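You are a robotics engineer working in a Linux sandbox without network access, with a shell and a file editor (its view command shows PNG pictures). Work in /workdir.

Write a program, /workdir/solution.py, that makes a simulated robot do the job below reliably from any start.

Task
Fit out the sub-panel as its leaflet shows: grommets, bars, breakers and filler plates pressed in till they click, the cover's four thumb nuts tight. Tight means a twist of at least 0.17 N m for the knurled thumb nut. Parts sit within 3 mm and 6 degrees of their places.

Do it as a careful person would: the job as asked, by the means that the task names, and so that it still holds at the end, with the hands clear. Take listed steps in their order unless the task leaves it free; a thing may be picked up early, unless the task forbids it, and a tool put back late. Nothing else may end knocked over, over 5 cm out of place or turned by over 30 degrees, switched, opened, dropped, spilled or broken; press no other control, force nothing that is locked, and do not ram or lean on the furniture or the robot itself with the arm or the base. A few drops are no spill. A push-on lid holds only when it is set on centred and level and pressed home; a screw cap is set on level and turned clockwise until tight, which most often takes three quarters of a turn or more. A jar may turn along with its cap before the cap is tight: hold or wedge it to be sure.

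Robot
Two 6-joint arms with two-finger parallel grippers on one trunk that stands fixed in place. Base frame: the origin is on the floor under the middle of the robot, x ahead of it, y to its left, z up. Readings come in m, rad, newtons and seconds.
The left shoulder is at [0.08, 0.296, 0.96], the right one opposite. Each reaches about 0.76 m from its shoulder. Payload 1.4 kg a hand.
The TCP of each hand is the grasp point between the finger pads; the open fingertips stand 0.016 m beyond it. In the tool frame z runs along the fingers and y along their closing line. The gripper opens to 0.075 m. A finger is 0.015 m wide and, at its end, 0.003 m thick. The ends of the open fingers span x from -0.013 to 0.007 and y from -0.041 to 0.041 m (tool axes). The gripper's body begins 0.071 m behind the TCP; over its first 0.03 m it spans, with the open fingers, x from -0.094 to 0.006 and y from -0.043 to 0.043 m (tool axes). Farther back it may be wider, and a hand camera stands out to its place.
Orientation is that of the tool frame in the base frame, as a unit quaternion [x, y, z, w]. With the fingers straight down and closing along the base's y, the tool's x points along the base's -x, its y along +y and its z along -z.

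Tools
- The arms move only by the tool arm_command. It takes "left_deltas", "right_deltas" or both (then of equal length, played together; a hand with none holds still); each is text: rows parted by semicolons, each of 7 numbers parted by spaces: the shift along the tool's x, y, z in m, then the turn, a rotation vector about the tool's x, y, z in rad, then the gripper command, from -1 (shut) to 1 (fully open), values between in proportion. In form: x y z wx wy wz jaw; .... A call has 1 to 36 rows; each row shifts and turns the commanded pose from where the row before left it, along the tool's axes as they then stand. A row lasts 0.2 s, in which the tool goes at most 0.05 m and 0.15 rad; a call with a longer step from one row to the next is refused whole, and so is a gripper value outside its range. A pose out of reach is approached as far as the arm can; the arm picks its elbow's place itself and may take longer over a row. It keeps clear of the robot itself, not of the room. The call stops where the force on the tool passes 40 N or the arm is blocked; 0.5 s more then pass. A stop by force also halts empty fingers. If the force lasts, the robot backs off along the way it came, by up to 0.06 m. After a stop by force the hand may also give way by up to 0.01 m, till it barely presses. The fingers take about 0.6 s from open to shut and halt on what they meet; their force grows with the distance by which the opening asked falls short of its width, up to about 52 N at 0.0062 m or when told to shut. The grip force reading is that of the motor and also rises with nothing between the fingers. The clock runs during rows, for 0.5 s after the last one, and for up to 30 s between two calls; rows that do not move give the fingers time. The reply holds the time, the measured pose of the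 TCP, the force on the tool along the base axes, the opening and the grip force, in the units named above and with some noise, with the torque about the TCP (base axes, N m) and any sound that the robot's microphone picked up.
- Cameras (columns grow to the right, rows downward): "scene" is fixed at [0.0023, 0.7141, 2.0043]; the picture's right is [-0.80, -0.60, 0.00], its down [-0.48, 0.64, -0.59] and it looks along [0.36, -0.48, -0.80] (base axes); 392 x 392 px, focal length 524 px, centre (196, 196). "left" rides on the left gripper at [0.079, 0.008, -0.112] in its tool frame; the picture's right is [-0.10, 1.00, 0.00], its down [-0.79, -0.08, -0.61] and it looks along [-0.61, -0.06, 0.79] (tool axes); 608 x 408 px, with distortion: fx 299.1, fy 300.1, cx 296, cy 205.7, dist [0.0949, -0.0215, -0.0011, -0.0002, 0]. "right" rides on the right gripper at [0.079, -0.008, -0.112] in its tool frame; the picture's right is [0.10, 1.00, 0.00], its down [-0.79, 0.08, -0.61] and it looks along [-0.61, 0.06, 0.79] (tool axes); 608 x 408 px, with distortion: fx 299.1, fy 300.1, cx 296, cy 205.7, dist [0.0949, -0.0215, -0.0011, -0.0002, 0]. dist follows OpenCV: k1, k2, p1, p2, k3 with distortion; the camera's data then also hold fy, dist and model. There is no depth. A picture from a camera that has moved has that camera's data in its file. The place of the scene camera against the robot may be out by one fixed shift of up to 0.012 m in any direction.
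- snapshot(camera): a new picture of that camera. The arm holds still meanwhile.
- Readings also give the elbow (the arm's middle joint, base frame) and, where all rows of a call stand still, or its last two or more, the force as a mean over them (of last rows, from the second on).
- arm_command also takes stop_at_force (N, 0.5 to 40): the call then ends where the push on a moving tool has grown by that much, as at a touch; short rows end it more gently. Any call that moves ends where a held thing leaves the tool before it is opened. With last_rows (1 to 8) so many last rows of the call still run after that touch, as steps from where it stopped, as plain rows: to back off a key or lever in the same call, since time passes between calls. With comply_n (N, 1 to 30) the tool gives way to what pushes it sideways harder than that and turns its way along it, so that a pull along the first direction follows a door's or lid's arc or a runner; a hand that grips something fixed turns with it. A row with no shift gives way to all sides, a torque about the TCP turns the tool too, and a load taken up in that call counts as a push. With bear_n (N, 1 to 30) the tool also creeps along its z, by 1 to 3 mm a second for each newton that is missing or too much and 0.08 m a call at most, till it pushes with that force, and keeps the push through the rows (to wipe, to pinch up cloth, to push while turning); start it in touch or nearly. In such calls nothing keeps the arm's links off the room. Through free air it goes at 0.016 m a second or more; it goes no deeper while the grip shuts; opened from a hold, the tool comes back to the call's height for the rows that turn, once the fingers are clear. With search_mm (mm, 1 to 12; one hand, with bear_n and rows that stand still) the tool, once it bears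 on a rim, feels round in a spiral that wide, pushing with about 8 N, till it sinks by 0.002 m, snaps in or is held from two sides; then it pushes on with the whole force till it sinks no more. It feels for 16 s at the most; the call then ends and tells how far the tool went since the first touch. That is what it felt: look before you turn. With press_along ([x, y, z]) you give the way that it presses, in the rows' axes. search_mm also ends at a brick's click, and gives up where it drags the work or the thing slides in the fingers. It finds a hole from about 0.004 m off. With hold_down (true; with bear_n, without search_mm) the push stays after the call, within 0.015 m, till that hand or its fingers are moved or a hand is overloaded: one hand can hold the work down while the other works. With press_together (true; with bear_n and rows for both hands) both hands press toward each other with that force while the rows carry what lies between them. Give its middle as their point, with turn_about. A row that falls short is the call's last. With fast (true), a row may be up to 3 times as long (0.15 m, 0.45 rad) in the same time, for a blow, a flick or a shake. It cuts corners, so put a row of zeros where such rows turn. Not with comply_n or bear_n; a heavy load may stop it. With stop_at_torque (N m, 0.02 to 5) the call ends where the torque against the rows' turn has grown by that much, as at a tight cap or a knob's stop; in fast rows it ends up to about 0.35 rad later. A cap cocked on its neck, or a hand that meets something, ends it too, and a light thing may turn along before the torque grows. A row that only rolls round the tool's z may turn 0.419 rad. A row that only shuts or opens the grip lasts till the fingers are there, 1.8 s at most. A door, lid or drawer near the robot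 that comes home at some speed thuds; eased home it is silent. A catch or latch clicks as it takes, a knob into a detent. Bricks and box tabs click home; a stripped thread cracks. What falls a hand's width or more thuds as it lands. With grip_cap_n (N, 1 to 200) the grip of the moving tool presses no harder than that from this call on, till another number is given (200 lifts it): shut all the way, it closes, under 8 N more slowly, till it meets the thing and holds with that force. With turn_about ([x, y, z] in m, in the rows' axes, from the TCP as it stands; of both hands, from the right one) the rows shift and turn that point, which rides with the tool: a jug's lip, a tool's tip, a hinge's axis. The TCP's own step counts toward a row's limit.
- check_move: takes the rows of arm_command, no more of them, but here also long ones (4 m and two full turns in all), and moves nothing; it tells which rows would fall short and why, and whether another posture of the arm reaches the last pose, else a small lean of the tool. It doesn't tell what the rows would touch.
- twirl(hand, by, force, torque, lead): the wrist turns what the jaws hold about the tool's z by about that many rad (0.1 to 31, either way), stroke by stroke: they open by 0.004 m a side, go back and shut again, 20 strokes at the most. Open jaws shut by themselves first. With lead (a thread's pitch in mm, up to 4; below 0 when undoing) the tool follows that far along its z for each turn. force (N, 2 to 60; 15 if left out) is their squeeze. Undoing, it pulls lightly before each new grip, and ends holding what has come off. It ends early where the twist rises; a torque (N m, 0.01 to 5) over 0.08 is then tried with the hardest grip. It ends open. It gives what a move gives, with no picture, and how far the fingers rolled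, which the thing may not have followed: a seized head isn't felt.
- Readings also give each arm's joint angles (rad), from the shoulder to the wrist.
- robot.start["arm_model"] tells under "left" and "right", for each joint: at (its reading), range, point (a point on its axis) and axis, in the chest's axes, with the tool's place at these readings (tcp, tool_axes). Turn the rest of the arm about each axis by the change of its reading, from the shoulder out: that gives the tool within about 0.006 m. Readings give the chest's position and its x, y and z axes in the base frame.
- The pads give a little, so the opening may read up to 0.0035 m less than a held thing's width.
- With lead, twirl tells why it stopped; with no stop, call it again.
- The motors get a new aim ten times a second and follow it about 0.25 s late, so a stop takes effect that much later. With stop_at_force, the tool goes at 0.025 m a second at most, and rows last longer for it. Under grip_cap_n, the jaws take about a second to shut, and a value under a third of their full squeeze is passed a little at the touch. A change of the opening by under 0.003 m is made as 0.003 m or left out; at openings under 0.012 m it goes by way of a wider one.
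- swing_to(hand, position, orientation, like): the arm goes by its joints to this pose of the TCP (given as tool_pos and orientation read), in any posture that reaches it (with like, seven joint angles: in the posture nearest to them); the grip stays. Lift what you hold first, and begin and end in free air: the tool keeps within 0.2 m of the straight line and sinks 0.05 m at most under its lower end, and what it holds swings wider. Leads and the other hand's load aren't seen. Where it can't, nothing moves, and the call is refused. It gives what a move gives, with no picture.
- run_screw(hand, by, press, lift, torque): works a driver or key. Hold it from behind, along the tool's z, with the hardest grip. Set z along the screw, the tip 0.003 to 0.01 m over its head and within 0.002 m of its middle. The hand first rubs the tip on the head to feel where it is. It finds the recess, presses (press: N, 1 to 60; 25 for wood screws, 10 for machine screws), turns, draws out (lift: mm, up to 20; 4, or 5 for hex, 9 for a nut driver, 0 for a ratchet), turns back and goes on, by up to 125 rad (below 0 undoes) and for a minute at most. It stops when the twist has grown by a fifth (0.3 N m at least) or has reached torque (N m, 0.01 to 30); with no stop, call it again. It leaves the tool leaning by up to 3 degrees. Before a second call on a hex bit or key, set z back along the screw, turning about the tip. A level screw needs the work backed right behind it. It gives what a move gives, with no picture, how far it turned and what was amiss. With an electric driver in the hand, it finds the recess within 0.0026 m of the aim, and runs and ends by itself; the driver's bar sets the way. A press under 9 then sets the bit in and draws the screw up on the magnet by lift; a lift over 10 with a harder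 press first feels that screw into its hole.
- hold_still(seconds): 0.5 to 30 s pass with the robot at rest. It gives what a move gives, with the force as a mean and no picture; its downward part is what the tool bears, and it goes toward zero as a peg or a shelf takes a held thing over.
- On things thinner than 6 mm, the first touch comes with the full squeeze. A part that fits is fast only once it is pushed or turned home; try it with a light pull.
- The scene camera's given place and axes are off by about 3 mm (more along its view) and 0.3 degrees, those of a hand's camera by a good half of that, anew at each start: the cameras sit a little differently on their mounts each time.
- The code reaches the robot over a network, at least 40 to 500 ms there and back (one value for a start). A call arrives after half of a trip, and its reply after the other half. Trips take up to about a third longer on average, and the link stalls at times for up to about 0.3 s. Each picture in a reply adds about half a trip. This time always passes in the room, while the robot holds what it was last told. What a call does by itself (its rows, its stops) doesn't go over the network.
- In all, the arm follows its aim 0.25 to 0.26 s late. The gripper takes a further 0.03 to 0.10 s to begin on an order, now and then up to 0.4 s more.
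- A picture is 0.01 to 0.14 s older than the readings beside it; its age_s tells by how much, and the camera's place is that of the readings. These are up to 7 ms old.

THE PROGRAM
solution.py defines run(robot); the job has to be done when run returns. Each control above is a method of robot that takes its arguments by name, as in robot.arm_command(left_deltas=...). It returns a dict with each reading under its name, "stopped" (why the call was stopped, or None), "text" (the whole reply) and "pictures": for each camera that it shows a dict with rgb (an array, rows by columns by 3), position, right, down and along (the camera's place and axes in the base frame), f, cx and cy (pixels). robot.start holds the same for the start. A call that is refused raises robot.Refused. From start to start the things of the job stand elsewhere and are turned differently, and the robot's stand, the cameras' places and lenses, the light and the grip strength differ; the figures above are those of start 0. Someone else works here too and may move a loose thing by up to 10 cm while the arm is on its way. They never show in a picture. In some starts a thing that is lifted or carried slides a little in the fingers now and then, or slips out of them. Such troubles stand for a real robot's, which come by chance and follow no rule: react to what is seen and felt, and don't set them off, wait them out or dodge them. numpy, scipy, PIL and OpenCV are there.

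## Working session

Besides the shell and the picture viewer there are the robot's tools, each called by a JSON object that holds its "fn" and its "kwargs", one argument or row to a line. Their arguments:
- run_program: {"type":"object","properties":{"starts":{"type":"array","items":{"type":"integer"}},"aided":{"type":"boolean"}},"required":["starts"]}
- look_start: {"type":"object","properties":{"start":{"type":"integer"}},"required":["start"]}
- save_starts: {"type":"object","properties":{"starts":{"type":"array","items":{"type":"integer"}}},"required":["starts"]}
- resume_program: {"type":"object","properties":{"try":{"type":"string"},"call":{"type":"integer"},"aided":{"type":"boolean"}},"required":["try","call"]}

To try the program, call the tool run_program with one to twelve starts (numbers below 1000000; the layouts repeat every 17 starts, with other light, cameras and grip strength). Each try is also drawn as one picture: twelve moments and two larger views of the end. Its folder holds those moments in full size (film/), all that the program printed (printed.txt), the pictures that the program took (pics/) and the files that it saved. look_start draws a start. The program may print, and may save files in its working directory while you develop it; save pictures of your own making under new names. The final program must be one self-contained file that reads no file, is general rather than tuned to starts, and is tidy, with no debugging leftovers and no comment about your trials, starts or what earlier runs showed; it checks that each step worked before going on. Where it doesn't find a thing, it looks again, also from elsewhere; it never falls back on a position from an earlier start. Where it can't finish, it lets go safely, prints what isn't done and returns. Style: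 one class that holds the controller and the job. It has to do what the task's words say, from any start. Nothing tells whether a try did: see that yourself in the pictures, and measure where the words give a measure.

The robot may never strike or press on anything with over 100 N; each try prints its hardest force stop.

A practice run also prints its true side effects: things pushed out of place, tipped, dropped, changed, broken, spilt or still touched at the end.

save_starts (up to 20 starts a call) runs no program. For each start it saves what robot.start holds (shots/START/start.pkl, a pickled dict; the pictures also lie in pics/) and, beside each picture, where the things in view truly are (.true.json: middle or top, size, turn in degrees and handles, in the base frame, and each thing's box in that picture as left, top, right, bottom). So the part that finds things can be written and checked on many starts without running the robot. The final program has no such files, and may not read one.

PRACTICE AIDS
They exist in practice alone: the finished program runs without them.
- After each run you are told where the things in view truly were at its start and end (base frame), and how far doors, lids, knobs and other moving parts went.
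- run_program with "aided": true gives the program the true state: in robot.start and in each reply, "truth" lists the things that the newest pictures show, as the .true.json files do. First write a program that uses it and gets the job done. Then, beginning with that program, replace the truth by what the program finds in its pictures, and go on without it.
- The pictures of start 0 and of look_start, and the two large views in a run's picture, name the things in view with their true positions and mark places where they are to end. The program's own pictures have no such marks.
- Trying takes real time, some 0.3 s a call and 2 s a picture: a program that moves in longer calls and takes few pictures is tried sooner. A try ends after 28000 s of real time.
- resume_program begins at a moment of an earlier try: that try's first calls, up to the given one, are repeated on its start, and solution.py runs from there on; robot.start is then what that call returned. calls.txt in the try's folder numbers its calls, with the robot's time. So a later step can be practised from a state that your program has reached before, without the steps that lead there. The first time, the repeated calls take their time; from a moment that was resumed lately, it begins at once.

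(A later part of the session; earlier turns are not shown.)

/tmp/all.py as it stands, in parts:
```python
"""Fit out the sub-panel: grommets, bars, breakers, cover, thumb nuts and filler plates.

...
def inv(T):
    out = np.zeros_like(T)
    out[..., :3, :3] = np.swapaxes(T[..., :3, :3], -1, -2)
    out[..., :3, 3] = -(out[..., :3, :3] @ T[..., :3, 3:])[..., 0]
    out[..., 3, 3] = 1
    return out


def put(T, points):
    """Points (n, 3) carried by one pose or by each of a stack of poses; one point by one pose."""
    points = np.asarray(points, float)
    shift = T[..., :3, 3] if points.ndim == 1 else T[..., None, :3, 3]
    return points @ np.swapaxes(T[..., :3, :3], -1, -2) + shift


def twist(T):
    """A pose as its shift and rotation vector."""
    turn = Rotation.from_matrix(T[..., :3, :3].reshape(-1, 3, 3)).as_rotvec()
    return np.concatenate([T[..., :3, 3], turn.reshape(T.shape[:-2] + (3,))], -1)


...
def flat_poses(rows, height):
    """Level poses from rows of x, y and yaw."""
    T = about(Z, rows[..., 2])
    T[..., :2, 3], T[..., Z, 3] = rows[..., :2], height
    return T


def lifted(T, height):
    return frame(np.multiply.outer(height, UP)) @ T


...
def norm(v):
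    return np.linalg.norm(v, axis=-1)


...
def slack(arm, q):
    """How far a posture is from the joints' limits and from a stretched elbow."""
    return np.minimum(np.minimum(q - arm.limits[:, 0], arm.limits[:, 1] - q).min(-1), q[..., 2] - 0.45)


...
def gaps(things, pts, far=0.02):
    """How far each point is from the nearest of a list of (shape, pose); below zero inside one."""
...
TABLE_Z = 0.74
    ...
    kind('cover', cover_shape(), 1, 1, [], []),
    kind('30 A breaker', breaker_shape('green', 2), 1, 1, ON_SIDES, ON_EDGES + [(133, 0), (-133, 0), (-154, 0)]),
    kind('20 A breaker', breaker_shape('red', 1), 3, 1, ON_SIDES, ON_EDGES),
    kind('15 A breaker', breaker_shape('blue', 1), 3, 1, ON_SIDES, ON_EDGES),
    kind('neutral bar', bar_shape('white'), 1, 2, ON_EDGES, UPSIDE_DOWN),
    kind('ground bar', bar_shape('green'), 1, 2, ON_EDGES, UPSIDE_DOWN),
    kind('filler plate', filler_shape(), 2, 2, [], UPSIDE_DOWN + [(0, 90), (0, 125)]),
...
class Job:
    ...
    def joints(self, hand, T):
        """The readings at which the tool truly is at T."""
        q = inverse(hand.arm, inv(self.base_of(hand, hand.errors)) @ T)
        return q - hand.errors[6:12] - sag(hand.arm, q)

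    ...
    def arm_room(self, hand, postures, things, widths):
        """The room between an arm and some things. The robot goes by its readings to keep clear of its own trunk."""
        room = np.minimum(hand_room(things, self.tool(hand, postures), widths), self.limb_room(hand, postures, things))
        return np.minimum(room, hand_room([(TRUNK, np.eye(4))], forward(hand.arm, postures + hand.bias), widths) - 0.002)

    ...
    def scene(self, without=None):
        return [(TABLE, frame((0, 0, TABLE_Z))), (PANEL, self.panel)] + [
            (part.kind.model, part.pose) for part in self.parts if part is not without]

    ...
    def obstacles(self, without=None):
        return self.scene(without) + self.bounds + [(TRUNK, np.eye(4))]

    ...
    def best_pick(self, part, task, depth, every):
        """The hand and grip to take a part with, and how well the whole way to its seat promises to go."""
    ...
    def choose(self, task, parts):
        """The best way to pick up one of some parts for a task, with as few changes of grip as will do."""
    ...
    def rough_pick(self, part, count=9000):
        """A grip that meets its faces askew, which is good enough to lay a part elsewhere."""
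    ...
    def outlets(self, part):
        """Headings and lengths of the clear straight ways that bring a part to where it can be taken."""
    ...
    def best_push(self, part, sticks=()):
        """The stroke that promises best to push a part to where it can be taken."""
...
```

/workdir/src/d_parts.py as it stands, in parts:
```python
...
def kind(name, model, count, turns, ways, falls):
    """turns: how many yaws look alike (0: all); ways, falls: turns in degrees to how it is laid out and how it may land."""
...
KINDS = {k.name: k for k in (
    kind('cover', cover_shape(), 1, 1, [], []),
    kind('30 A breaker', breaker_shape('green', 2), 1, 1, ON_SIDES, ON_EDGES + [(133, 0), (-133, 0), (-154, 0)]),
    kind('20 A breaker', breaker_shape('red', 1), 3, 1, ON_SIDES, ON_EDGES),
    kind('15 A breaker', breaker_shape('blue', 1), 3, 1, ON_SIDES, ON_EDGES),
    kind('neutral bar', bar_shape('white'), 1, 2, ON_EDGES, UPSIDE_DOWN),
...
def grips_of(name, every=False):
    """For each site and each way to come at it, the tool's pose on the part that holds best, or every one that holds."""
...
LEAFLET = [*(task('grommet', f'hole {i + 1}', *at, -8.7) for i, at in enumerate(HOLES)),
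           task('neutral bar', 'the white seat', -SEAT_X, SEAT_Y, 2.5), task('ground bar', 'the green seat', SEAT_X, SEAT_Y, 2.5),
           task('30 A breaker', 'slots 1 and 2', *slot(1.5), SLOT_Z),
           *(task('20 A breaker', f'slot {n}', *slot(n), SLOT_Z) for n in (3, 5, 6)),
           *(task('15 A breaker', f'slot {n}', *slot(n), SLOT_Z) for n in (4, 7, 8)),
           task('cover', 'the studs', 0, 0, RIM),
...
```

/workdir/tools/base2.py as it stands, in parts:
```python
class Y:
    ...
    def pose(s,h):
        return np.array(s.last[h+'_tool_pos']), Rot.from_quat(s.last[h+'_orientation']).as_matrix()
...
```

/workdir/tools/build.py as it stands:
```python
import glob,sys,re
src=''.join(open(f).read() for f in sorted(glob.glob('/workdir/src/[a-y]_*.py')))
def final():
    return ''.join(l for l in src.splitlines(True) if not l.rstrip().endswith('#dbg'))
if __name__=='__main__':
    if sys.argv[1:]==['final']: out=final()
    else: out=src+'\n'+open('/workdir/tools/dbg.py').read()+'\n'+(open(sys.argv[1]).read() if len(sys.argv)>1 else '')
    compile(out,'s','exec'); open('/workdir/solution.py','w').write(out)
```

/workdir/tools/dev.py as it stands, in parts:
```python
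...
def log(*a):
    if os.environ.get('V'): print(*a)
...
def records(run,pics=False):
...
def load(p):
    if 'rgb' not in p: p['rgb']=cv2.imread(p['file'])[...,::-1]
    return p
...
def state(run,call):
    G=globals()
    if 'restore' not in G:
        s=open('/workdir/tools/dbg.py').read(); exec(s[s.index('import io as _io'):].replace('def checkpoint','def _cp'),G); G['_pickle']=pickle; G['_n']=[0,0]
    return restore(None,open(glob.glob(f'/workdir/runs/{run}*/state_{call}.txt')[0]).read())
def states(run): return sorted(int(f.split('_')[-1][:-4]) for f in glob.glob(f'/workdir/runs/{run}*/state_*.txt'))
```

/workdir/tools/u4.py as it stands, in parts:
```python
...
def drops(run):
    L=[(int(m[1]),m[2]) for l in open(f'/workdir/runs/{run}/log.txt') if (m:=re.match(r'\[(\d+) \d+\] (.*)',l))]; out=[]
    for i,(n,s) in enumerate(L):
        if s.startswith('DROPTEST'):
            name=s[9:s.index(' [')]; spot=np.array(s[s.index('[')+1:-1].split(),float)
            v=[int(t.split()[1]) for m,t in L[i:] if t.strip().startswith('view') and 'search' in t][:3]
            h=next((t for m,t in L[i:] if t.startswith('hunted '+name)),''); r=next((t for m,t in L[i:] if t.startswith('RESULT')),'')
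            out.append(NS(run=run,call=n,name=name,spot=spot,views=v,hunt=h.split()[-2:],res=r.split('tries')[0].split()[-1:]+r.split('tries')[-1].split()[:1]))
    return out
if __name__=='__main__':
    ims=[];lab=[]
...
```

View /tmp/m.png

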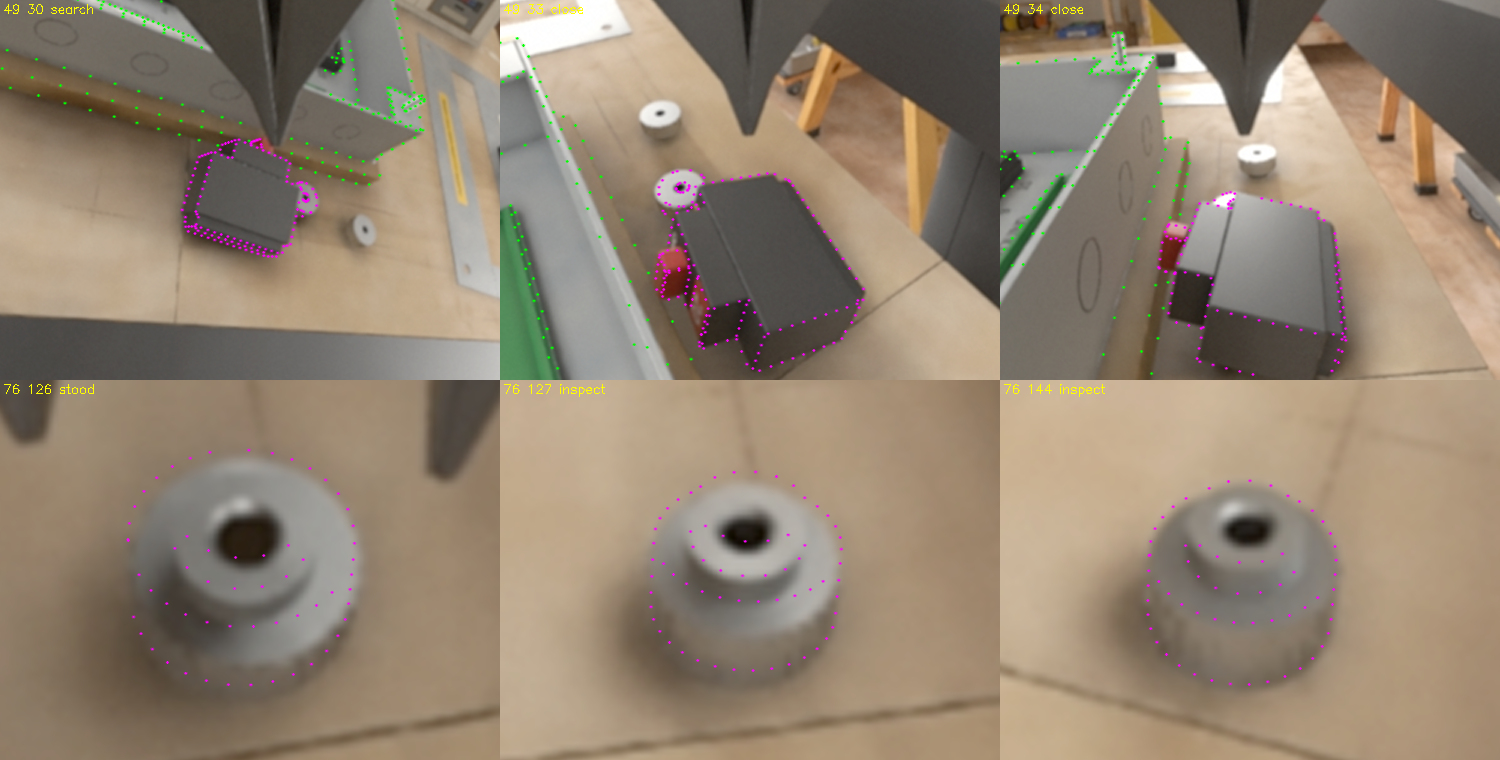

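```bash
cd /workdir; cat > tools/u5.py <<'EOF'
from dev import *
import re
NAMES={'grommet':'grommet','neutral bar':'neutral','ground bar':'ground','20 A breaker':'twenty','15 A breaker':'fifteen','30 A breaker':'thirty','thumb nut':'nut','filler plate':'filler','cover':'cover'}
def hunts(run):
    R=records(run); L=[(int(m[1]),m[2]) for l in open(f'/workdir/runs/{run}/log.txt') if (m:=re.match(r'\[(\d+) \d+\] (.*)',l))]; out=[]; views=[]
    for i,(n,s) in enumerate(L):
        if s.strip().startswith('view'): views.append((int(s.split()[1]),s.split()[2],n))
        if s.startswith('hunted'):
            name=s[7:s.index(' [')]; g=np.array(s[s.index('[')+1:s.index(']')].split(),float); sc,me=map(float,s.split()[-2:])
            close=views[-1][1]=='close' and L[i-1][1].strip().startswith('view')
            T=[t for r in R[max(0,n-9):n+1] for t in r[2].get('truth',[]) if NAMES[name] in t['name']]
            d=min([norm(np.array(t.get('middle',t.get('top')))-g) for t in T],default=1)
            out.append(NS(run=run,call=n,name=name,g=g,score=sc,merit=me,close=close,d=d,views=[v[0] for v in views[-6:]]))
    return out
if __name__=='__main__':
    for run in eval(sys.argv[1]):
        H=hunts(run); print(run,end=': ')
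        for a,b in zip(H,H[1:]+[None]):
            if a.close: continue
            f=lambda h:f"{h.score:.2f}/{h.merit:.0f}{'T' if h.d<0.009 else 'f'}"
            print(f"{a.name[:4]} {f(a)}"+(f">{f(b)}({norm(a.g-b.g)*1000:.0f})" if b and b.close else ''),end=', ')
        print()
EOF
cd tools; python3 - <<'EOF'
import pickle
f=open('/workdir/runs/044_start88/rec.pkl','rb'); r=pickle.load(f); print(str(r[2]['truth'][:1])[:400])
EOF
python3 u5.py "['044_start46','044_start88','044_start49','044_start76','044_start82']"
```

```text
[{'name': 'panel cover', 'centre': [0.525, -0.555, 0.751], 'size': [0.33, 0.21, 0.022], 'yaw': -89.0, 'tilt': 0, 'foot_top_z': [0.74, 0.762]}]Traceback (most recent call last):
  File "/workdir/tools/u5.py", line 17, in <module>
    H=hunts(run); print(run,end=': ')
  File "/workdir/tools/u5.py", line 12, in hunts
    d=min([norm(np.array(t.get('middle',t.get('top')))-g) for t in T],default=1)
                ~~~~~~~~~~~~~~~~~~~~~~~~~~~~~~~~~~~~~~^~
TypeError: unsupported operand type(s) for -: 'NoneType' and 'float'
```

```bash
cd /workdir/tools; sed -i "s/t.get('middle',t.get('top'))/t['centre']/" u5.py; python3 u5.py "['044_start46','044_start88','044_start49','044_start76','044_start82']"
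```

```text
044_start46: grom 0.00/-0f, grom 0.00/-0f, grom 0.35/-5f>0.00/-0T(9), neut 0.60/110T, grom 0.00/-0f, grom 0.00/-0f, neut 0.64/26T, grom 0.00/-0f, neut 0.06/-43f, grom 0.00/-0f, neut 0.28/-39f, grom 0.00/-0f, neut 0.00/0T, grom 0.25/-23T, neut 0.62/53T, grom 0.00/-0f, grom 0.00/-0f, neut 0.00/-0f, grom 0.00/-0f, neut 0.47/16f>0.62/72T(12), grom 0.00/-0f, grom 0.00/-0f, neut 0.54/32f>0.64/120T(6), grom 0.00/-0f, neut 0.67/78T, grom 0.00/-0f, neut 0.59/89T, grom 0.00/-0f, neut 0.00/-0f, grom 0.00/-0f, neut 0.00/-0f, grom 0.00/-0f, neut 0.23/-48f, grom 0.00/-0T, neut 0.60/83T, grom 0.00/-0f, neut 0.00/-0f, grom 0.36/-4f>0.38/-5T(12), neut 0.21/-167f, grom 0.00/-0f, neut 0.00/-0f, grom 0.00/-0f, neut 0.00/-0f, grom 0.00/-0f, neut 0.00/-0f, 30 A 0.63/201T, grom 0.00/-0f, neut 0.00/-0f, 20 A 0.00/-0f, grom 0.31/-16T>0.00/-0T(5), neut 0.28/-52f, 20 A 0.60/127T, grom 0.00/-0f, neut 0.19/-61f, 15 A 0.00/-0f, grom 0.00/-0f, neut 0.00/-0f, 20 A 0.62/197T, 15 A 0.00/-0f, grom 0.00/-0f, neut 0.00/-0f, 20 A 0.00/-0f, 15 A 0.32/-38f>0.28/-41f(5), grom 0.00/-0f, neut 0.00/-0f, 20 A 0.07/-53f, 15 A 0.00/-0f, grom 0.00/-0f, neut 0.24/-62f, 20 A 0.25/-23f, 15 A 0.00/-0f, grom 0.00/-0f, neut 0.00/-0f, 20 A 0.00/-0f, 15 A 0.00/-0f, grou 0.17/-38f, grom 0.00/-0f, neut 0.30/-33f, 20 A 0.00/-0f, 15 A 0.25/-100f, grou 0.34/-8f>0.28/-37f(79), grom 0.00/-0f, neut 0.00/-0f, 20 A 0.00/-0f, 15 A 0.00/-0f, grou 0.22/-75f, grom 0.00/-0f, neut 0.35/-16f>0.00/-0f(43), 20 A 0.00/-0f, 15 A 0.00/-0f, grou 0.13/-152f, grom 0.38/-4T>0.25/-41f(8), neut 0.18/-115f, 20 A 0.16/-190f, 15 A 0.00/-0f, grou 0.16/-119f, grom 0.00/-0f, neut 0.36/-21f>0.00/-0f(6), 20 A 0.00/-0f, 15 A 0.43/25T>0.42/23T(1), grou 0.00/-0f, grom 0.00/-0f, neut 0.00/-0f, 20 A 0.00/-0f, 15 A 0.50/77T>0.51/69T(2), grou 0.12/-136f,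 grom 0.00/-0f, neut 0.00/-0f, 20 A 0.00/-0f, 15 A 0.49/60T>0.54/129T(3), grou 0.23/-95f, grom 0.46/4f>0.00/-0f(34), neut 0.00/-0f, 20 A 0.00/-0f, 15 A 0.26/-47f, grom 0.00/-0f, neut 0.00/-0f, 20 A 0.00/-0f, 15 A 0.48/49T>0.27/-101f(18), grom 0.00/-0f, neut 0.00/-0f, 20 A 0.00/-0f, 15 A 0.00/-0f, grom 0.00/-0f, neut 0.00/-0f, 20 A 0.00/0f, 15 A 0.28/-37f, 
044_start88: grom 0.72/79f, neut 0.55/48f>0.62/149f(1), neut 0.23/-53f, neut 0.34/-19f>0.00/-0f(64), neut 0.61/119f, grom 0.00/-0f, neut 0.26/-41f, neut 0.00/-0f, grom 0.00/-0f, neut 0.30/-10f, neut 0.58/70f, grom 0.00/-0f, neut 0.55/95f>0.60/116f(0), 30 A 0.00/-0f, 30 A 0.00/-0f, 20 A 0.17/-71f, 20 A 0.00/-0f, 15 A 0.00/-0f, 20 A 0.30/-41f, 15 A 0.12/-49f, neut 0.00/-0f, 20 A 0.55/97f>0.00/-0f(20), neut 0.55/43f>0.50/56f(1), 20 A 0.28/-16f, neut 0.67/93f, 20 A 0.48/32f>0.38/-13f(1), grou 0.65/119f, 
044_start49: grom 0.63/38T, 20 A 0.46/38T>0.44/30T(2), 20 A 0.50/89T>0.42/15T(2), 20 A 0.41/4T>0.42/11T(1), 30 A 0.60/279T, 20 A 0.51/79T>0.45/29T(1), 20 A 0.50/99T>0.56/119T(3), 
044_start76: 20 A 0.49/63f>0.53/87T(3), thum 0.50/23T>0.49/19T(3), thum 0.47/9T>0.37/-4T(1), thum 0.31/-15T>0.54/21T(2), thum 0.37/-5T>0.50/13T(1), 
044_start82: neut 0.62/127T, thum 0.57/38f>0.65/59f(3), thum 0.57/24f>0.70/71T(2), thum 0.53/27T>0.58/41T(1), fill 0.53/58T>0.61/105T(1), fill 0.61/103T, thum 0.31/-21T>0.00/-0f(7), thum 0.37/-5T>0.51/25T(1), 
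```

```bash
cd /workdir/tools; timeout 250 python3 u4.py "['044_start46','044_start88']" 2>&1 | tail -3; cd ..; tools/sg 044_start46 3 | sed 's/| nudged[^|]*//g; s/| hunted grommet[^|]*//g; s/| pushed[^|]*//g' | cut -c1-260 | head -50
```

```text
SEARCH 8 
132 pick neutral bar right d1 v0.25 >hand over ease 0.83 (.307 .093)
143 hand over right d1 v0.27 | seat left d0 v0.88 | DROPTEST neutral bar (.387 -.088) | FORGET neutral bar (.388 -.097) v36
159 SETBACK the white seat the part has left the fingers | SEARCH 3 | hunted neutral bar (.382 -.097) [0. -0.02 1.] 0.60 110 | SEARCH 8 
192 PUSH neutral bar right v0.53 (.382 -.097) (-0.026 .025) 0 | FORGET neutral bar (.361 -.075) v51 | SEARCH 3 | hunted neutral bar (.382 -.096) [-0.01 -0. 1.] 0.64 26
208 PUSH neutral bar right v0.46 (.382 -.096) (-0.026 .025) 0 | FORGET neutral bar (.36 -.076) v55 | SEARCH 3 | hunted neutral bar (.225 -.127) [0.02 -0.12 -0.99] 0.06 -43
228 SETBACK the white seat no neutral bar within reach | SEARCH 12 | hunted neutral bar (.235 .002) (.01 -.43) 0.28 -39 | found filler plate (.455 .271) 0.73 12964 | found ground bar (.298 .344) 0.71 13187 | SEARCH 8 | hunted neutral bar (.382 -.098) (.01 -.01
280 SETBACK the white seat no neutral bar within reach | SEARCH 12 | hunted neutral bar (.382 -.095) (.06 -.04) 0.62 53 | found filler plate (.317 .252) 0.61 9194 | found filler plate (.455 .273) 0.55 5414 | found ground bar (.297 .346) 0.88 6095 | SEARCH 8 
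332 PUSH neutral bar right v0.29 (.382 -.095) (-0.026 .025) 0 | FORGET neutral bar (.361 -.075) v99 | SEARCH 3 | hunted neutral bar (.232 -.111) (-0.04 -.12) 0.00 -0
349 SETBACK the white seat no neutral bar within reach | SEARCH 12 | hunted neutral bar (.391 -.094) (-0.18 -.05) 0.47 16 | hunted neutral bar (.38 -.097) [0. -0.03 1.] 0.62 72 | found cover (.409 -.497) 0.67 327328 | found 15 A (.308 .164) 0.64 35773 | found 
406 PUSH neutral bar right v0.57 (.38 -.097) (-0.026 .025) 0 | FORGET neutral bar (.36 -.076) v126 | SEARCH 3 | hunted neutral bar (.38 -.092) [0. -0.03 1.] 0.54 32 | hunted neutral bar (.381 -.098) (-0.03 .03) 0.64 120
434 PUSH neutral bar right v0.52 (.381 -.098) (-0.026 .025) 0 | FORGET neutral bar (.359 -.075) v133 | SEARCH 3 | hunted neutral bar (.381 -.096) [0. -0.01 1.] 0.67 78
    ... 1 more alike
471 PUSH neutral bar right v0.46 (.381 -.094) (-0.026 .025) 0 | FORGET neutral bar (.359 -.072) v141 | SEARCH 3 | hunted neutral bar (.234 -.14) (-0.04 -.14) 0.00 -0 | SEARCH 8 | hunted neutral bar (.237 -.113) (.19 -.17) 0.00 -0
510 SETBACK the white seat no neutral bar within reach | SEARCH 12 | hunted neutral bar (.228 -.139) (-0.13 .22) 0.23 -48 | found cover (.409 -.498) 0.63 433657 | found 15 A (.542 .149) 0.71 37102 | found 15 A (.438 .224) 0.62 30029 | found 20 A (.403 .128) 0.
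558 PUSH neutral bar right v0.32 (.384 -.093) (-0.001 .136) 0 | FORGET neutral bar (.383 -.019) v173 | SEARCH 3 | hunted neutral bar (.412 -.062) (-0.03 -.99) 0.00 -0 | found neutral bar (.579 -.1) 0.
581 ASIDE neutral bar right v0.26 extra 7 (.579 -.1) | FORGET neutral bar (.579 -.1) v177 | SEARCH 2 | hunted neutral bar (.698 -.152) (.08 -.48) 0.21 -167
596 SETBACK the white seat no neutral bar within reach | SEARCH 12 | hunted neutral bar (.652 -.001) (-0.33 .71) 0.00 -0 | found cover (.409 -.498) 0.62 261078 | found 15 A (.541 .149) 0.71 36144 | found 15 A (.308 .164) 0.62 32614 | found 20 A (.402 .128) 0.6
648 ASIDE grommet right v0.67 extra 1 (.344 -.255)
661 SETBACK the white seat no neutral bar within reach
661 pick 30 A left d1 v0.38 >hand over ease 0.90 (.449 .369)
```

View /tmp/m.png

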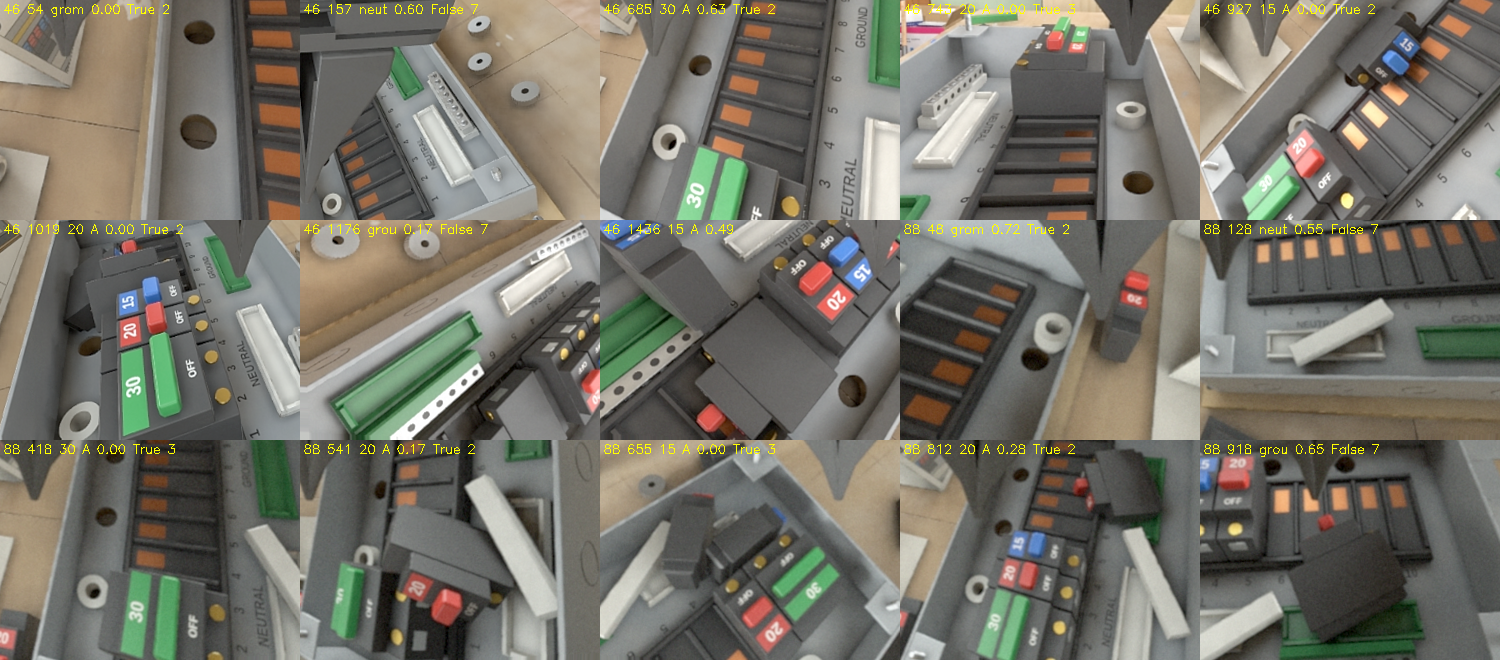

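```bash
cd /workdir; tools/sg 044_start88 3 | sed 's/| nudged[^|]*//g; s/| hunted grommet[^|]*//g; s/| pushed[^|]*//g; s/| found[^|]*//g' | cut -c1-300 | head -40; grep -h "reply" runs/044_start88/log.txt | grep -i "force\|block" | cut -c1-100 | head -20
```

```text
96 pick neutral bar left d1 v0.47 >hand over ease 0.87 (.325 .309)
105 hand over left d1 v0.57 | seat right d0 v0.98 | DROPTEST neutral bar (.388 -.138) | FORGET neutral bar (.386 -.138) v28
130 SETBACK the white seat the part has left the fingers | SEARCH 3 | hunted neutral bar (.42 -.136) [0.01 -0.08 -1.] 0.55 48 | hunted neutral bar (.42 -.135) [0. -0.01 -1.] 0.62 149
143 SETBACK the white seat no neutral bar within reach | SEARCH 12 | hunted neutral bar (.341 -.005) (-0.26 .15) 0.23 -53 | SEARCH 8 | hunted neutral bar (.245 -.115) (.51 -.1) 0.34 -19 | hunted neutral bar (.242 -.058) [-0.01 1. -0.01] 0.00 -0
198 SETBACK the white seat no neutral bar within reach | SEARCH 12 | hunted neutral bar (.42 -.136) [-0.01 -0.01 -1.] 0.61 119 | SEARCH 8
246 SETBACK the white seat no neutral bar within reach | SEARCH 12 | hunted neutral bar (.331 -.055) (.17 .08) 0.26 -41 
299 SETBACK the white seat no neutral bar within reach | SEARCH 12 | hunted neutral bar (.244 -.126) [0.01 -0.65 -0.76] 0.30 -10 
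349 SETBACK the white seat no neutral bar within reach | SEARCH 12 | hunted neutral bar (.42 -.137) [0. -0.05 -1.] 0.55 95 | hunted neutral bar (.42 -.137) [0. -0. -1.] 0.60 116 | foun
386 SETBACK the white seat no neutral bar within reach
386 pick 30 A right d1 v0.28 >stand ease 0.87 (.479 .232)
[942 2744]    reply: stopped in row 8 (right hand): the force on the tool passed its limit   
[945 2748]    reply: stopped in row 8 (right hand): the force on the tool passed its limit   
[948 2752]    reply: stopped in row 8 (right hand): the force on the tool passed its limit   
[951 2756]    reply: stopped in row 8 (right hand): the force on the tool passed its limit   
[954 2760]    reply: stopped in row 8 (right hand): the force on the tool passed its limit   
[957 2764]    reply: stopped in row 8 (right hand): the force on the tool passed its limit   
[960 2768]    reply: stopped in row 8 (right hand): the force on the tool passed its limit   
[963 2772]    reply: stopped in row 8 (right hand): the force on the tool passed its limit   
[966 2776]    reply: stopped in row 8 (right hand): the force on the tool passed its limit   
[969 2780]    reply: stopped in row 9 (right hand): the force on the tool passed its limit   
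[972 2784]    reply: stopped in row 8 (right hand): the force on the tool passed its limit   
[975 2789]    reply: stopped in row 9 (right hand): the force on the tool passed its limit   
[978 2793]    reply: stopped in row 8 (right hand): the force on the tool passed its limit   
[981 2796]    reply: stopped in row 8 (right hand): the force on the tool passed its limit   
[984 2800]    reply: stopped in row 8 (right hand): the force on the tool passed its limit   
[987 2804]    reply: stopped in row 8 (right hand): the force on the tool passed its limit   
```

```bash
cd /workdir; awk -F'[][]' '{split($2,a," "); if (a[1]>=918 && a[1]<=952) print}' runs/044_start88/log.txt | grep -v "recheck\|identify\|panel" | cut -c1-170 | head -50; cat tools/u1.py | head -20
```

```text
[918 2631] DROPTEST ground bar [ 0.396 -0.245  0.843]
[920 2634] FORGET ground bar [ 0.395 -0.24   0.826]
[920 2634] SETBACK the green seat the part has left the fingers
[920 2634] SEARCH 3 [array([ 0.42001147, -0.1368115 ,  0.78094683]), array([ 0.509443  , -0.16659914,  0.89345626]), array([ 0.3951769 , -0.24048191,  0.82588793])] ['20 
[920 2634]    travel right way 0 room 2 ends [14. 16.]
[922 2639]    view 217 search
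[922 2639]    travel right way 0 room 6 ends [16. 16.]
[924 2645]    view 218 search
[924 2645]    travel right way 0 room 6 ends [16. 16.]
[925 2649]    travel left way 0 room 6 ends [16. 16.]
[927 2655]    view 219 search
[927 2655] hunted neutral bar [ 0.407 -0.159  0.781] [-0.   -0.01 -1.  ] 0.67 93
[927 2655] hunted 20 A breaker [ 0.449 -0.246  0.788] [-0.97 -0.08  0.24] 0.48 32
[927 2655]    travel left way 0 room 6 ends [16. 16.]
[928 2682]    travel right way 0 room 6 ends [16. 16.]
[930 2686]    view 220 close
[930 2686]    travel right way 0 room 6 ends [16. 16.]
[932 2692]    view 221 close
[932 2692]    travel right way 0 room 6 ends [16. 16.]
[934 2696]    view 222 close
[934 2696] hunted 20 A breaker [ 0.448 -0.246  0.789] [-0.97 -0.12  0.22] 0.38 -13
[934 2696] hunted ground bar [ 0.388 -0.245  0.776] [ 0.   -0.64  0.77] 0.65 119
[934 2696] ASIDE ground bar right value 0.09 extra 7 [ 0.388 -0.245  0.776]
[934 2696]    travel right way 1 room 6 ends [16. 13.]
[936 2730]    view 223 inspect
[938 2733]    settle 2.6/1 0.6/1 [0.2 0.5 0.7]
[940 2736]    settle 1.7/-0 0.8/-0 [-0.3 -0.8 -0.5]
[941 2742]    closed 21.7 of 10.6 49.5
[942 2744]    reply: stopped in row 8 (right hand): the force on the tool passed its limit   
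[942 2744] SETBACK the green seat stopped in row 8 (right hand): the force on the tool passed its limit at 54 N (the readings are from after the stop); the commanded pose
[943 2745]    regain [ 1.  0. -1. -0. -0. -1.] None
[944 2746]    regain [ -1. -26. -11.  29.   1.  -2.] None
[944 2746] SEARCH 3 [array([ 0.509443  , -0.16659914,  0.89345626])] ['20 A breaker']
[945 2748]    reply: stopped in row 8 (right hand): the force on the tool passed its limit   
[945 2748] SETBACK the green seat stopped in row 8 (right hand): the force on the tool passed its limit at 56 N (the readings are from after the stop); the commanded pose
[946 2749]    regain [-0.  0. -1. -0. -0. -1.] None
[947 2749]    regain [  0. -25. -10.  25.   1.  -2.] None
[947 2749] SEARCH 3 [array([ 0.509443  , -0.16659914,  0.89345626])] ['20 A breaker']
[948 2752]    reply: stopped in row 8 (right hand): the force on the tool passed its limit   
[948 2752] SETBACK the green seat stopped in row 8 (right hand): the force on the tool passed its limit at 55 N (the readings are from after the stop); the commanded pose
[949 2752]    regain [-0.  0. -0. -0. -1. -1.] None
[950 2753]    regain [ -2. -24. -12.  28.  -2.  -5.] None
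[950 2753] SEARCH 3 [array([ 0.509443  , -0.16659914,  0.89345626])] ['20 A breaker']
[951 2756]    reply: stopped in row 8 (right hand): the force on the tool passed its limit   
[951 2756] SETBACK the green seat stopped in row 8 (right hand): the force on the tool passed its limit at 60 N (the readings are from after the stop); the commanded pose
[952 2756]    regain [-0.  0. -0. -0. -1. -1.] None
# lost-part finder tests
from dev import *
class H(NS): pass
def case(run,call,idx,name):
    J=state(run,max(s for s in states(run) if s<=call)); V=kept(run); V=[opened(V[i]) for i in idx]
    J.parts=[NS(kind=KINDS[n],pose=T,fitted=False) for n,T in V[0].parts]; J.panel=V[-1].panel
    for p in J.parts: p.fitted=any(t.kind is p.kind and norm((J.panel@t.seat-p.pose)[:3,3])<0.004 for t in LEAFLET)
    for h in J.hands: h.held=None
    for v in V: v.hand=next(h for h in J.hands if h.name==v.hand)
    J.locate=lambda v:v; J.mishaps=1
    for v in V: J.read_paints(v)
    return J,V,KINDS[name]
CASES={'bar':('042_start59',177,[30,31,32],'neutral bar',(.404,.043)),'g51':('042_start51',0,[50,51,52],'grommet',(.732,.108)),'g60':('042_start60',0,[38,39,40],'grommet',(.659,.164))}
if __name__=='__main__':
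    ims=[]
    for k,(run,call,idx,name,spot) in CASES.items():
        if not call: call=kept(run)[idx[0]].call
        J,V,kind=case(run,call,idx,name)
        for v in V[:2]:
            t=time.time(); e=stray_edges(v,J.scene()); print(time.time()-t)
```

```bash
cd /workdir; sed -n 60,150p src/d_parts.py | cut -c1-210; tools/r <<'EOF'
J=state('044_start88',386); p=[p for p in J.parts if p.kind.name=='neutral bar'][0]
print(twist(inv(J.panel)@p.pose).round(3), gaps(J.scene(p),put(p.pose,p.kind.skin)).min())
for every in (False,True):
    pl=J.best_pick(p,None,0,every); print(every,pl.value,getattr(pl,'ease',0))
print('rough',J.rough_pick(p).value,'push',J.best_push(p).value, len(list(J.outlets(p))))
g=grips_of('neutral bar',True); h=J.hands[1]
tools=p.pose@g.tool; k=np.flatnonzero(tools[:,2,2]<-0.35); print(len(k))
for h in J.hands:
    q=J.joints(h,lifted(tools[k],0.003)); ok=slack(h.arm,q)>0; print(h.name,ok.sum(), np.sort(J.arm_room(h,q[ok],J.obstacles(p),np.minimum(g.width[k][ok]+0.01,0.075)))[-5:]*1000)
EOF
```

```text
    poses = [frame(turn=np.radians([*turn, 0])) @ frame(-middle) for turn in [(0, 0)] + ways + falls]
    rests = [NS(pose=lifted(T, -put(T, corners)[:, Z].min()), dots=lit(dots, T), few=lit(few, T), odds=1 if i <= len(ways) else 0.85,
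                key=lit(dots[np.isin(dots[:, 6], COLOURS)][::4], T), turns=turns if i <= len(ways) or T[Z, Z] < -0.99 else 1)
             for i, T in enumerate(poses)]
    return NS(name=name, model=model, count=count, turns=turns, rests=rests[:1 + len(ways)], landings=rests, middle=middle,
              radius=radius, few=few, skin=shell(model.solids, radius / 7), step=max(0.007, radius / 10))


ON_SIDES, ON_EDGES, UPSIDE_DOWN = [(0, 90), (0, -90)], [(90, 0), (-90, 0)], [(180, 0)]
KINDS = {k.name: k for k in (
    kind('cover', cover_shape(), 1, 1, [], []),
    kind('30 A breaker', breaker_shape('green', 2), 1, 1, ON_SIDES, ON_EDGES + [(133, 0), (-133, 0), (-154, 0)]),
    kind('20 A breaker', breaker_shape('red', 1), 3, 1, ON_SIDES, ON_EDGES),
    kind('15 A breaker', breaker_shape('blue', 1), 3, 1, ON_SIDES, ON_EDGES),
    kind('neutral bar', bar_shape('white'), 1, 2, ON_EDGES, UPSIDE_DOWN),
    kind('ground bar', bar_shape('green'), 1, 2, ON_EDGES, UPSIDE_DOWN),
    kind('filler plate', filler_shape(), 2, 2, [], UPSIDE_DOWN + [(0, 90), (0, 125)]),
    kind('grommet', grommet_shape(), 3, 0, [], UPSIDE_DOWN + [(90, 0)]),
    kind('thumb nut', nut_shape(), 4, 0, [], UPSIDE_DOWN + [(90, 0)]))}
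FAMILIES = [[kind for name, kind in KINDS.items() if name.endswith(ends)]
            for ends in ('cover', 'breaker', ('bar', 'plate'), ('grommet', 'nut'))]


def sites_of(name):
    """Boxes whose faces the pads can take, each with its closing axis. A part is seated only by the first."""
    if name.endswith('breaker'):
        more = PITCH * name.startswith('30')
        toggle = 18 + more, (-7.5, 2.5), (64.7, 75)
        return [(X, *toggle), (Y, *toggle), (Y, 24.3 + more, 45.6, (50, 64.7)), (X, 24.3 + more, 74, (8.7, 50)),
                *((Z, 19.9 + more, span, (0, top)) for span, top in (((23, 33), 50), ((-33, -23), 50), ((6, 22), 64.7), ((-22, -9), 64.7)))]
    if name.endswith('bar'):
        return [(Y, span, 10.6, (10, 21.7)) for span in (14, (20, 40))] + [(Z, span, 10.6, (0, 22)) for span in (16, (22, 42))]
    return {'cover': [(Y, span, (-36.6, -23.1), (1.5, 22)) for span in (18, (14, 33), (-33, -14))],
            'filler plate': [(X, 11, 14, (9, 19)), (X, 25, 30, (0, 9)), (Y, 16, 54, (0, 9)), (Z, 25, (17, 27), (0, 9))],
            'grommet': [(Y, 4, 27, (9, 21))], 'thumb nut': [(Y, 4, 24, (5, 15))]}[name]


@lru_cache
def grips_of(name, every=False):
    """For each site and each way to come at it, the tool's pose on the part that holds best, or every one that holds."""
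    kind, rows = KINDS[name], []
    part = [(kind.model, np.eye(4))]
    for i, (axis, *spans) in enumerate(sites_of(name)):
        site = box('hand', *spans, edges=False)
        middle, half = (site.low + site.high) / 2, (site.high - site.low) / 2
        width, plane = 2 * half[axis], np.arange(3) != axis
        shifts = grid(*[np.linspace(-1, 1, 9) * (half[k] + 0.003) if k != axis else [0] for k in range(3)])
        closing = {X: about(Z, QUARTER), Y: np.eye(4), Z: about(X, QUARTER)}[axis]
        for angle, flip in grid(np.radians(np.arange(0, 360, 6 if i in (0, 1, 2) else 12)), (0, np.pi) if kind.turns == 1 or i else (0,)):
            tools = frame(middle + shifts) @ closing @ about(Y, angle) @ about(Z, flip) @ frame(-PAD)
            pads, way = put(tools, PAD_POINTS) - middle, tools[0, :3, Z]
            touch = (np.abs(pads) < half + 3e-4)[..., plane].all(-1)
            hold = np.sqrt(np.minimum(touch.sum(1) / (60 if kind.turns else 10), 1)) - 12 * norm(shifts)
            low, high = (kind.model.low, kind.model.high) if i else (site.low, site.high)
            beyond = (pads + middle > high - 0.0015) & (way > 0.4) | (pads + middle < low + 0.0015) & (way < -0.4)
            hold[beyond[..., plane if i else [Z]].any((1, 2))] = 0
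            able = np.flatnonzero(hold > 0.3)
            room = gaps(part, put(tools[able], FINGER_TIPS + (width + 0.008) * TIPS_SPREAD)).min(-1)
            hold = np.minimum(hold[able] + 0.15, 1) * np.interp(room, (0.0013, 0.0035), (0.7, 1), left=0) + 0.01 * hold[able]
            for k in np.flatnonzero(hold > 0.3)[::2] if every else np.argsort(-hold)[:int(hold.any())]:
                if hold[k] > 0.1 and gaps(part, put(tools[able[k]], HAND_POINTS + (width + 0.01) * HAND_SPREAD)).min() > 0.0013:
                    rows.append((tools[able[k]], width, 0.0, hold[k], i == 0 and way[Z] < -0.45, 100 * i + 10 * flip + angle))
    return NS(**dict(zip(('tool', 'width', 'extra', 'worth', 'seats', 'way'), map(np.array, zip(*rows)))))


def subset(grips, which):
    return NS(**{key: np.asarray(value)[which] for key, value in vars(grips).items()})


def spins(kind):
    """The turns that leave a part looking the same."""
    return about(Z, np.linspace(0, 2 * np.pi, kind.turns or 36, endpoint=False))


# A bar serves as a stick when it is held by its +x end; in the stick's frame, as in the tool's, z runs to the tip.
STICK = about(Y, QUARTER)


def pushing_poses(points, height):
    """Poses at which the tip of a thing with these points pushes along x at the origin, and how well its front suits."""
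    yaw, pitch, roll = np.radians(grid(np.arange(0, 360, 90), np.arange(-60, 61, 10), np.arange(-60, 61, 5))).T
    poses = np.concatenate([about(Z, yaw + np.radians(more)) @ about(X, roll) @ about(Y, np.pi + pitch) for more in (0, -7, 7)])
    P = put(poses, points[points[:, Z] > points[:, Z].max() - 0.031])
    above = P[..., Z] - P[..., Z].min(1, keepdims=True)
    lead, foot = (np.where(above < band, P[..., X], -9) for band in (height - 0.006, 0.003))
    front = lead > lead.max(1, keepdims=True) - 0.0015
    left, right = np.where(front, P[..., Y], -9).max(1), np.where(front, P[..., Y], 9).min(1)
    able = (left - right > 0.007) & (lead.max(1) - foot.max(1) < 0.005)
    shifts = [np.c_[-lead.max(1), (left - right - 0.007) * side / 2 - (left + right) / 2, 0.0065 - P[..., Z].min(1)] for side in (0, -0.7, 0.7)]
    suits = np.outer((1, 0.6, 0.6), np.minimum(left - right, 0.018)[able] / 0.018)
    return np.concatenate([(frame(shift) @ poses)[able] for shift in shifts]), suits.ravel()
[-0.048 -0.061  0.03  -3.058 -0.698 -0.001] 0.00038934466978071854
False 0 0
True 0 0
rough 0 push 0 0
0
left 0 []
right 0 []
```

```bash
cd /workdir; sed -n 1,27p src/d_parts.py | cut -c1-200; cat > tools/u6.py <<'EOF'
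from dev import *
J=state('044_start64',states('044_start64')[0]); J.parts=[]
for h in J.hands: h.held=None
for name in eval(sys.argv[1]):
    kind=KINDS[name]; task=next(t for t in LEAFLET if t.kind is kind); out=[]
    for i,rest in enumerate(kind.landings):
        if i<len(kind.rests): continue
        vals=[]
        for at,yaw in (((0.3,0.15),0.3),((0.45,0.3),2.0),((0.3,-0.3),4.2)):
            p=NS(kind=kind,pose=flat_poses(np.array([*at,yaw]),TABLE_Z)@rest.pose,fitted=False,lead=40); J.parts=[p]
            vals.append(J.choose(task,[p]).value)
        print(name,i,rest.pose[2,:3].round(2),np.round(vals,3),flush=True)
EOF
cd tools; TO=500 ./par u6.py "['30 A breaker','neutral bar','grommet']" "['20 A breaker','filler plate','thumb nut']"
```

```text
def breaker_shape(paint, poles):
    more = PITCH * (poles - 1)
    toggle = [(x * (9 + more / 2 - a), y * (4.5 - b) - 2.5, z) for x, y in grid((-1, 1), (-1, 1))
              for a, b, z in ((0, 0.5, 64.7), (0.5, 0, 64.7), (0, 0.5, 74.5), (0.5, 0, 74.5), (0.5, 0.5, 75))]
    solids = [box('black', 24.3 + more, 74, (8.7, 50)), box('black', 24.3 + more, 45.6, (50, 64.7)),
              solid(paint, toggle, step=2), box(paint, 21.4 + more, (8.7, 20.8), (64.7, 64.8), step=2)]
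    for x in (np.arange(poles) - (poles - 1) / 2) * PITCH:
        solids += [box('black', (x - 9.95, x + 9.95), 66.8, (0, 8.7), foot=2),
                   rod('brass', (x, -30.8), 8.4, (50, 51), sides=12),
                   box('metal', (x - 5.6, x + 5.6), (-37.2, -37), (29.9, 42.1))]
    return shape(solids)


def bar_shape(paint):
    solids = [box(paint, 90, 16.2, (0, 10), step=2), box('metal', 85.3, 10.6, (10, 21.7), step=2)]
    for x in (np.arange(8) - 3.5) * 10.43:
        solids += [rod('black', (x, 16), 4.9, (-5.4, 5.4), Y, 8), rod('metal', (x, 0), 6, (21.7, 22), sides=8, edges=False)]
    return shape(solids)


def grommet_shape():
    return shape([rod('white', (0, 0), (18, 21.1), (0, 1.9), sides=24), rod('white', (0, 0), 21.1, (1.9, 9), sides=24),
                  rod('white', (0, 0), 27, (9, 21), sides=32), rod('black', (0, 0), 13.6, (21, 21.1))])


30 A breaker 3 [0. 1. 0.] [0.404 0.406 0.418]
30 A breaker 4 [ 0. -1.  0.] [0.517 0.274 0.423]
30 A breaker 5 [ 0.    0.73 -0.68] [0.163 0.108 0.326]
30 A breaker 6 [ 0.   -0.73 -0.68] [0.284 0.231 0.255]
30 A breaker 7 [ 0.   -0.44 -0.9 ] [0.289 0.103 0.293]
neutral bar 3 [ 0.  0. -1.] [0 0 0]
grommet 1 [ 0.  0. -1.] [0.091 0.071 0.091]
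grommet 2 [0. 1. 0.] [0.066 0.066 0.029]
20 A breaker 3 [0. 1. 0.] [0.415 0.409 0.41 ]
20 A breaker 4 [ 0. -1.  0.] [0.517 0.274 0.423]
filler plate 1 [ 0.  0. -1.] [0.157 0.151 0.087]
filler plate 2 [-1.  0.  0.] [0.156 0.16  0.073]
filler plate 3 [-0.82  0.   -0.57] [0.175 0.146 0.078]
thumb nut 1 [ 0.  0. -1.] [0.145 0.072 0.146]
thumb nut 2 [0. 1. 0.] [0.417 0.034 0.043]
```

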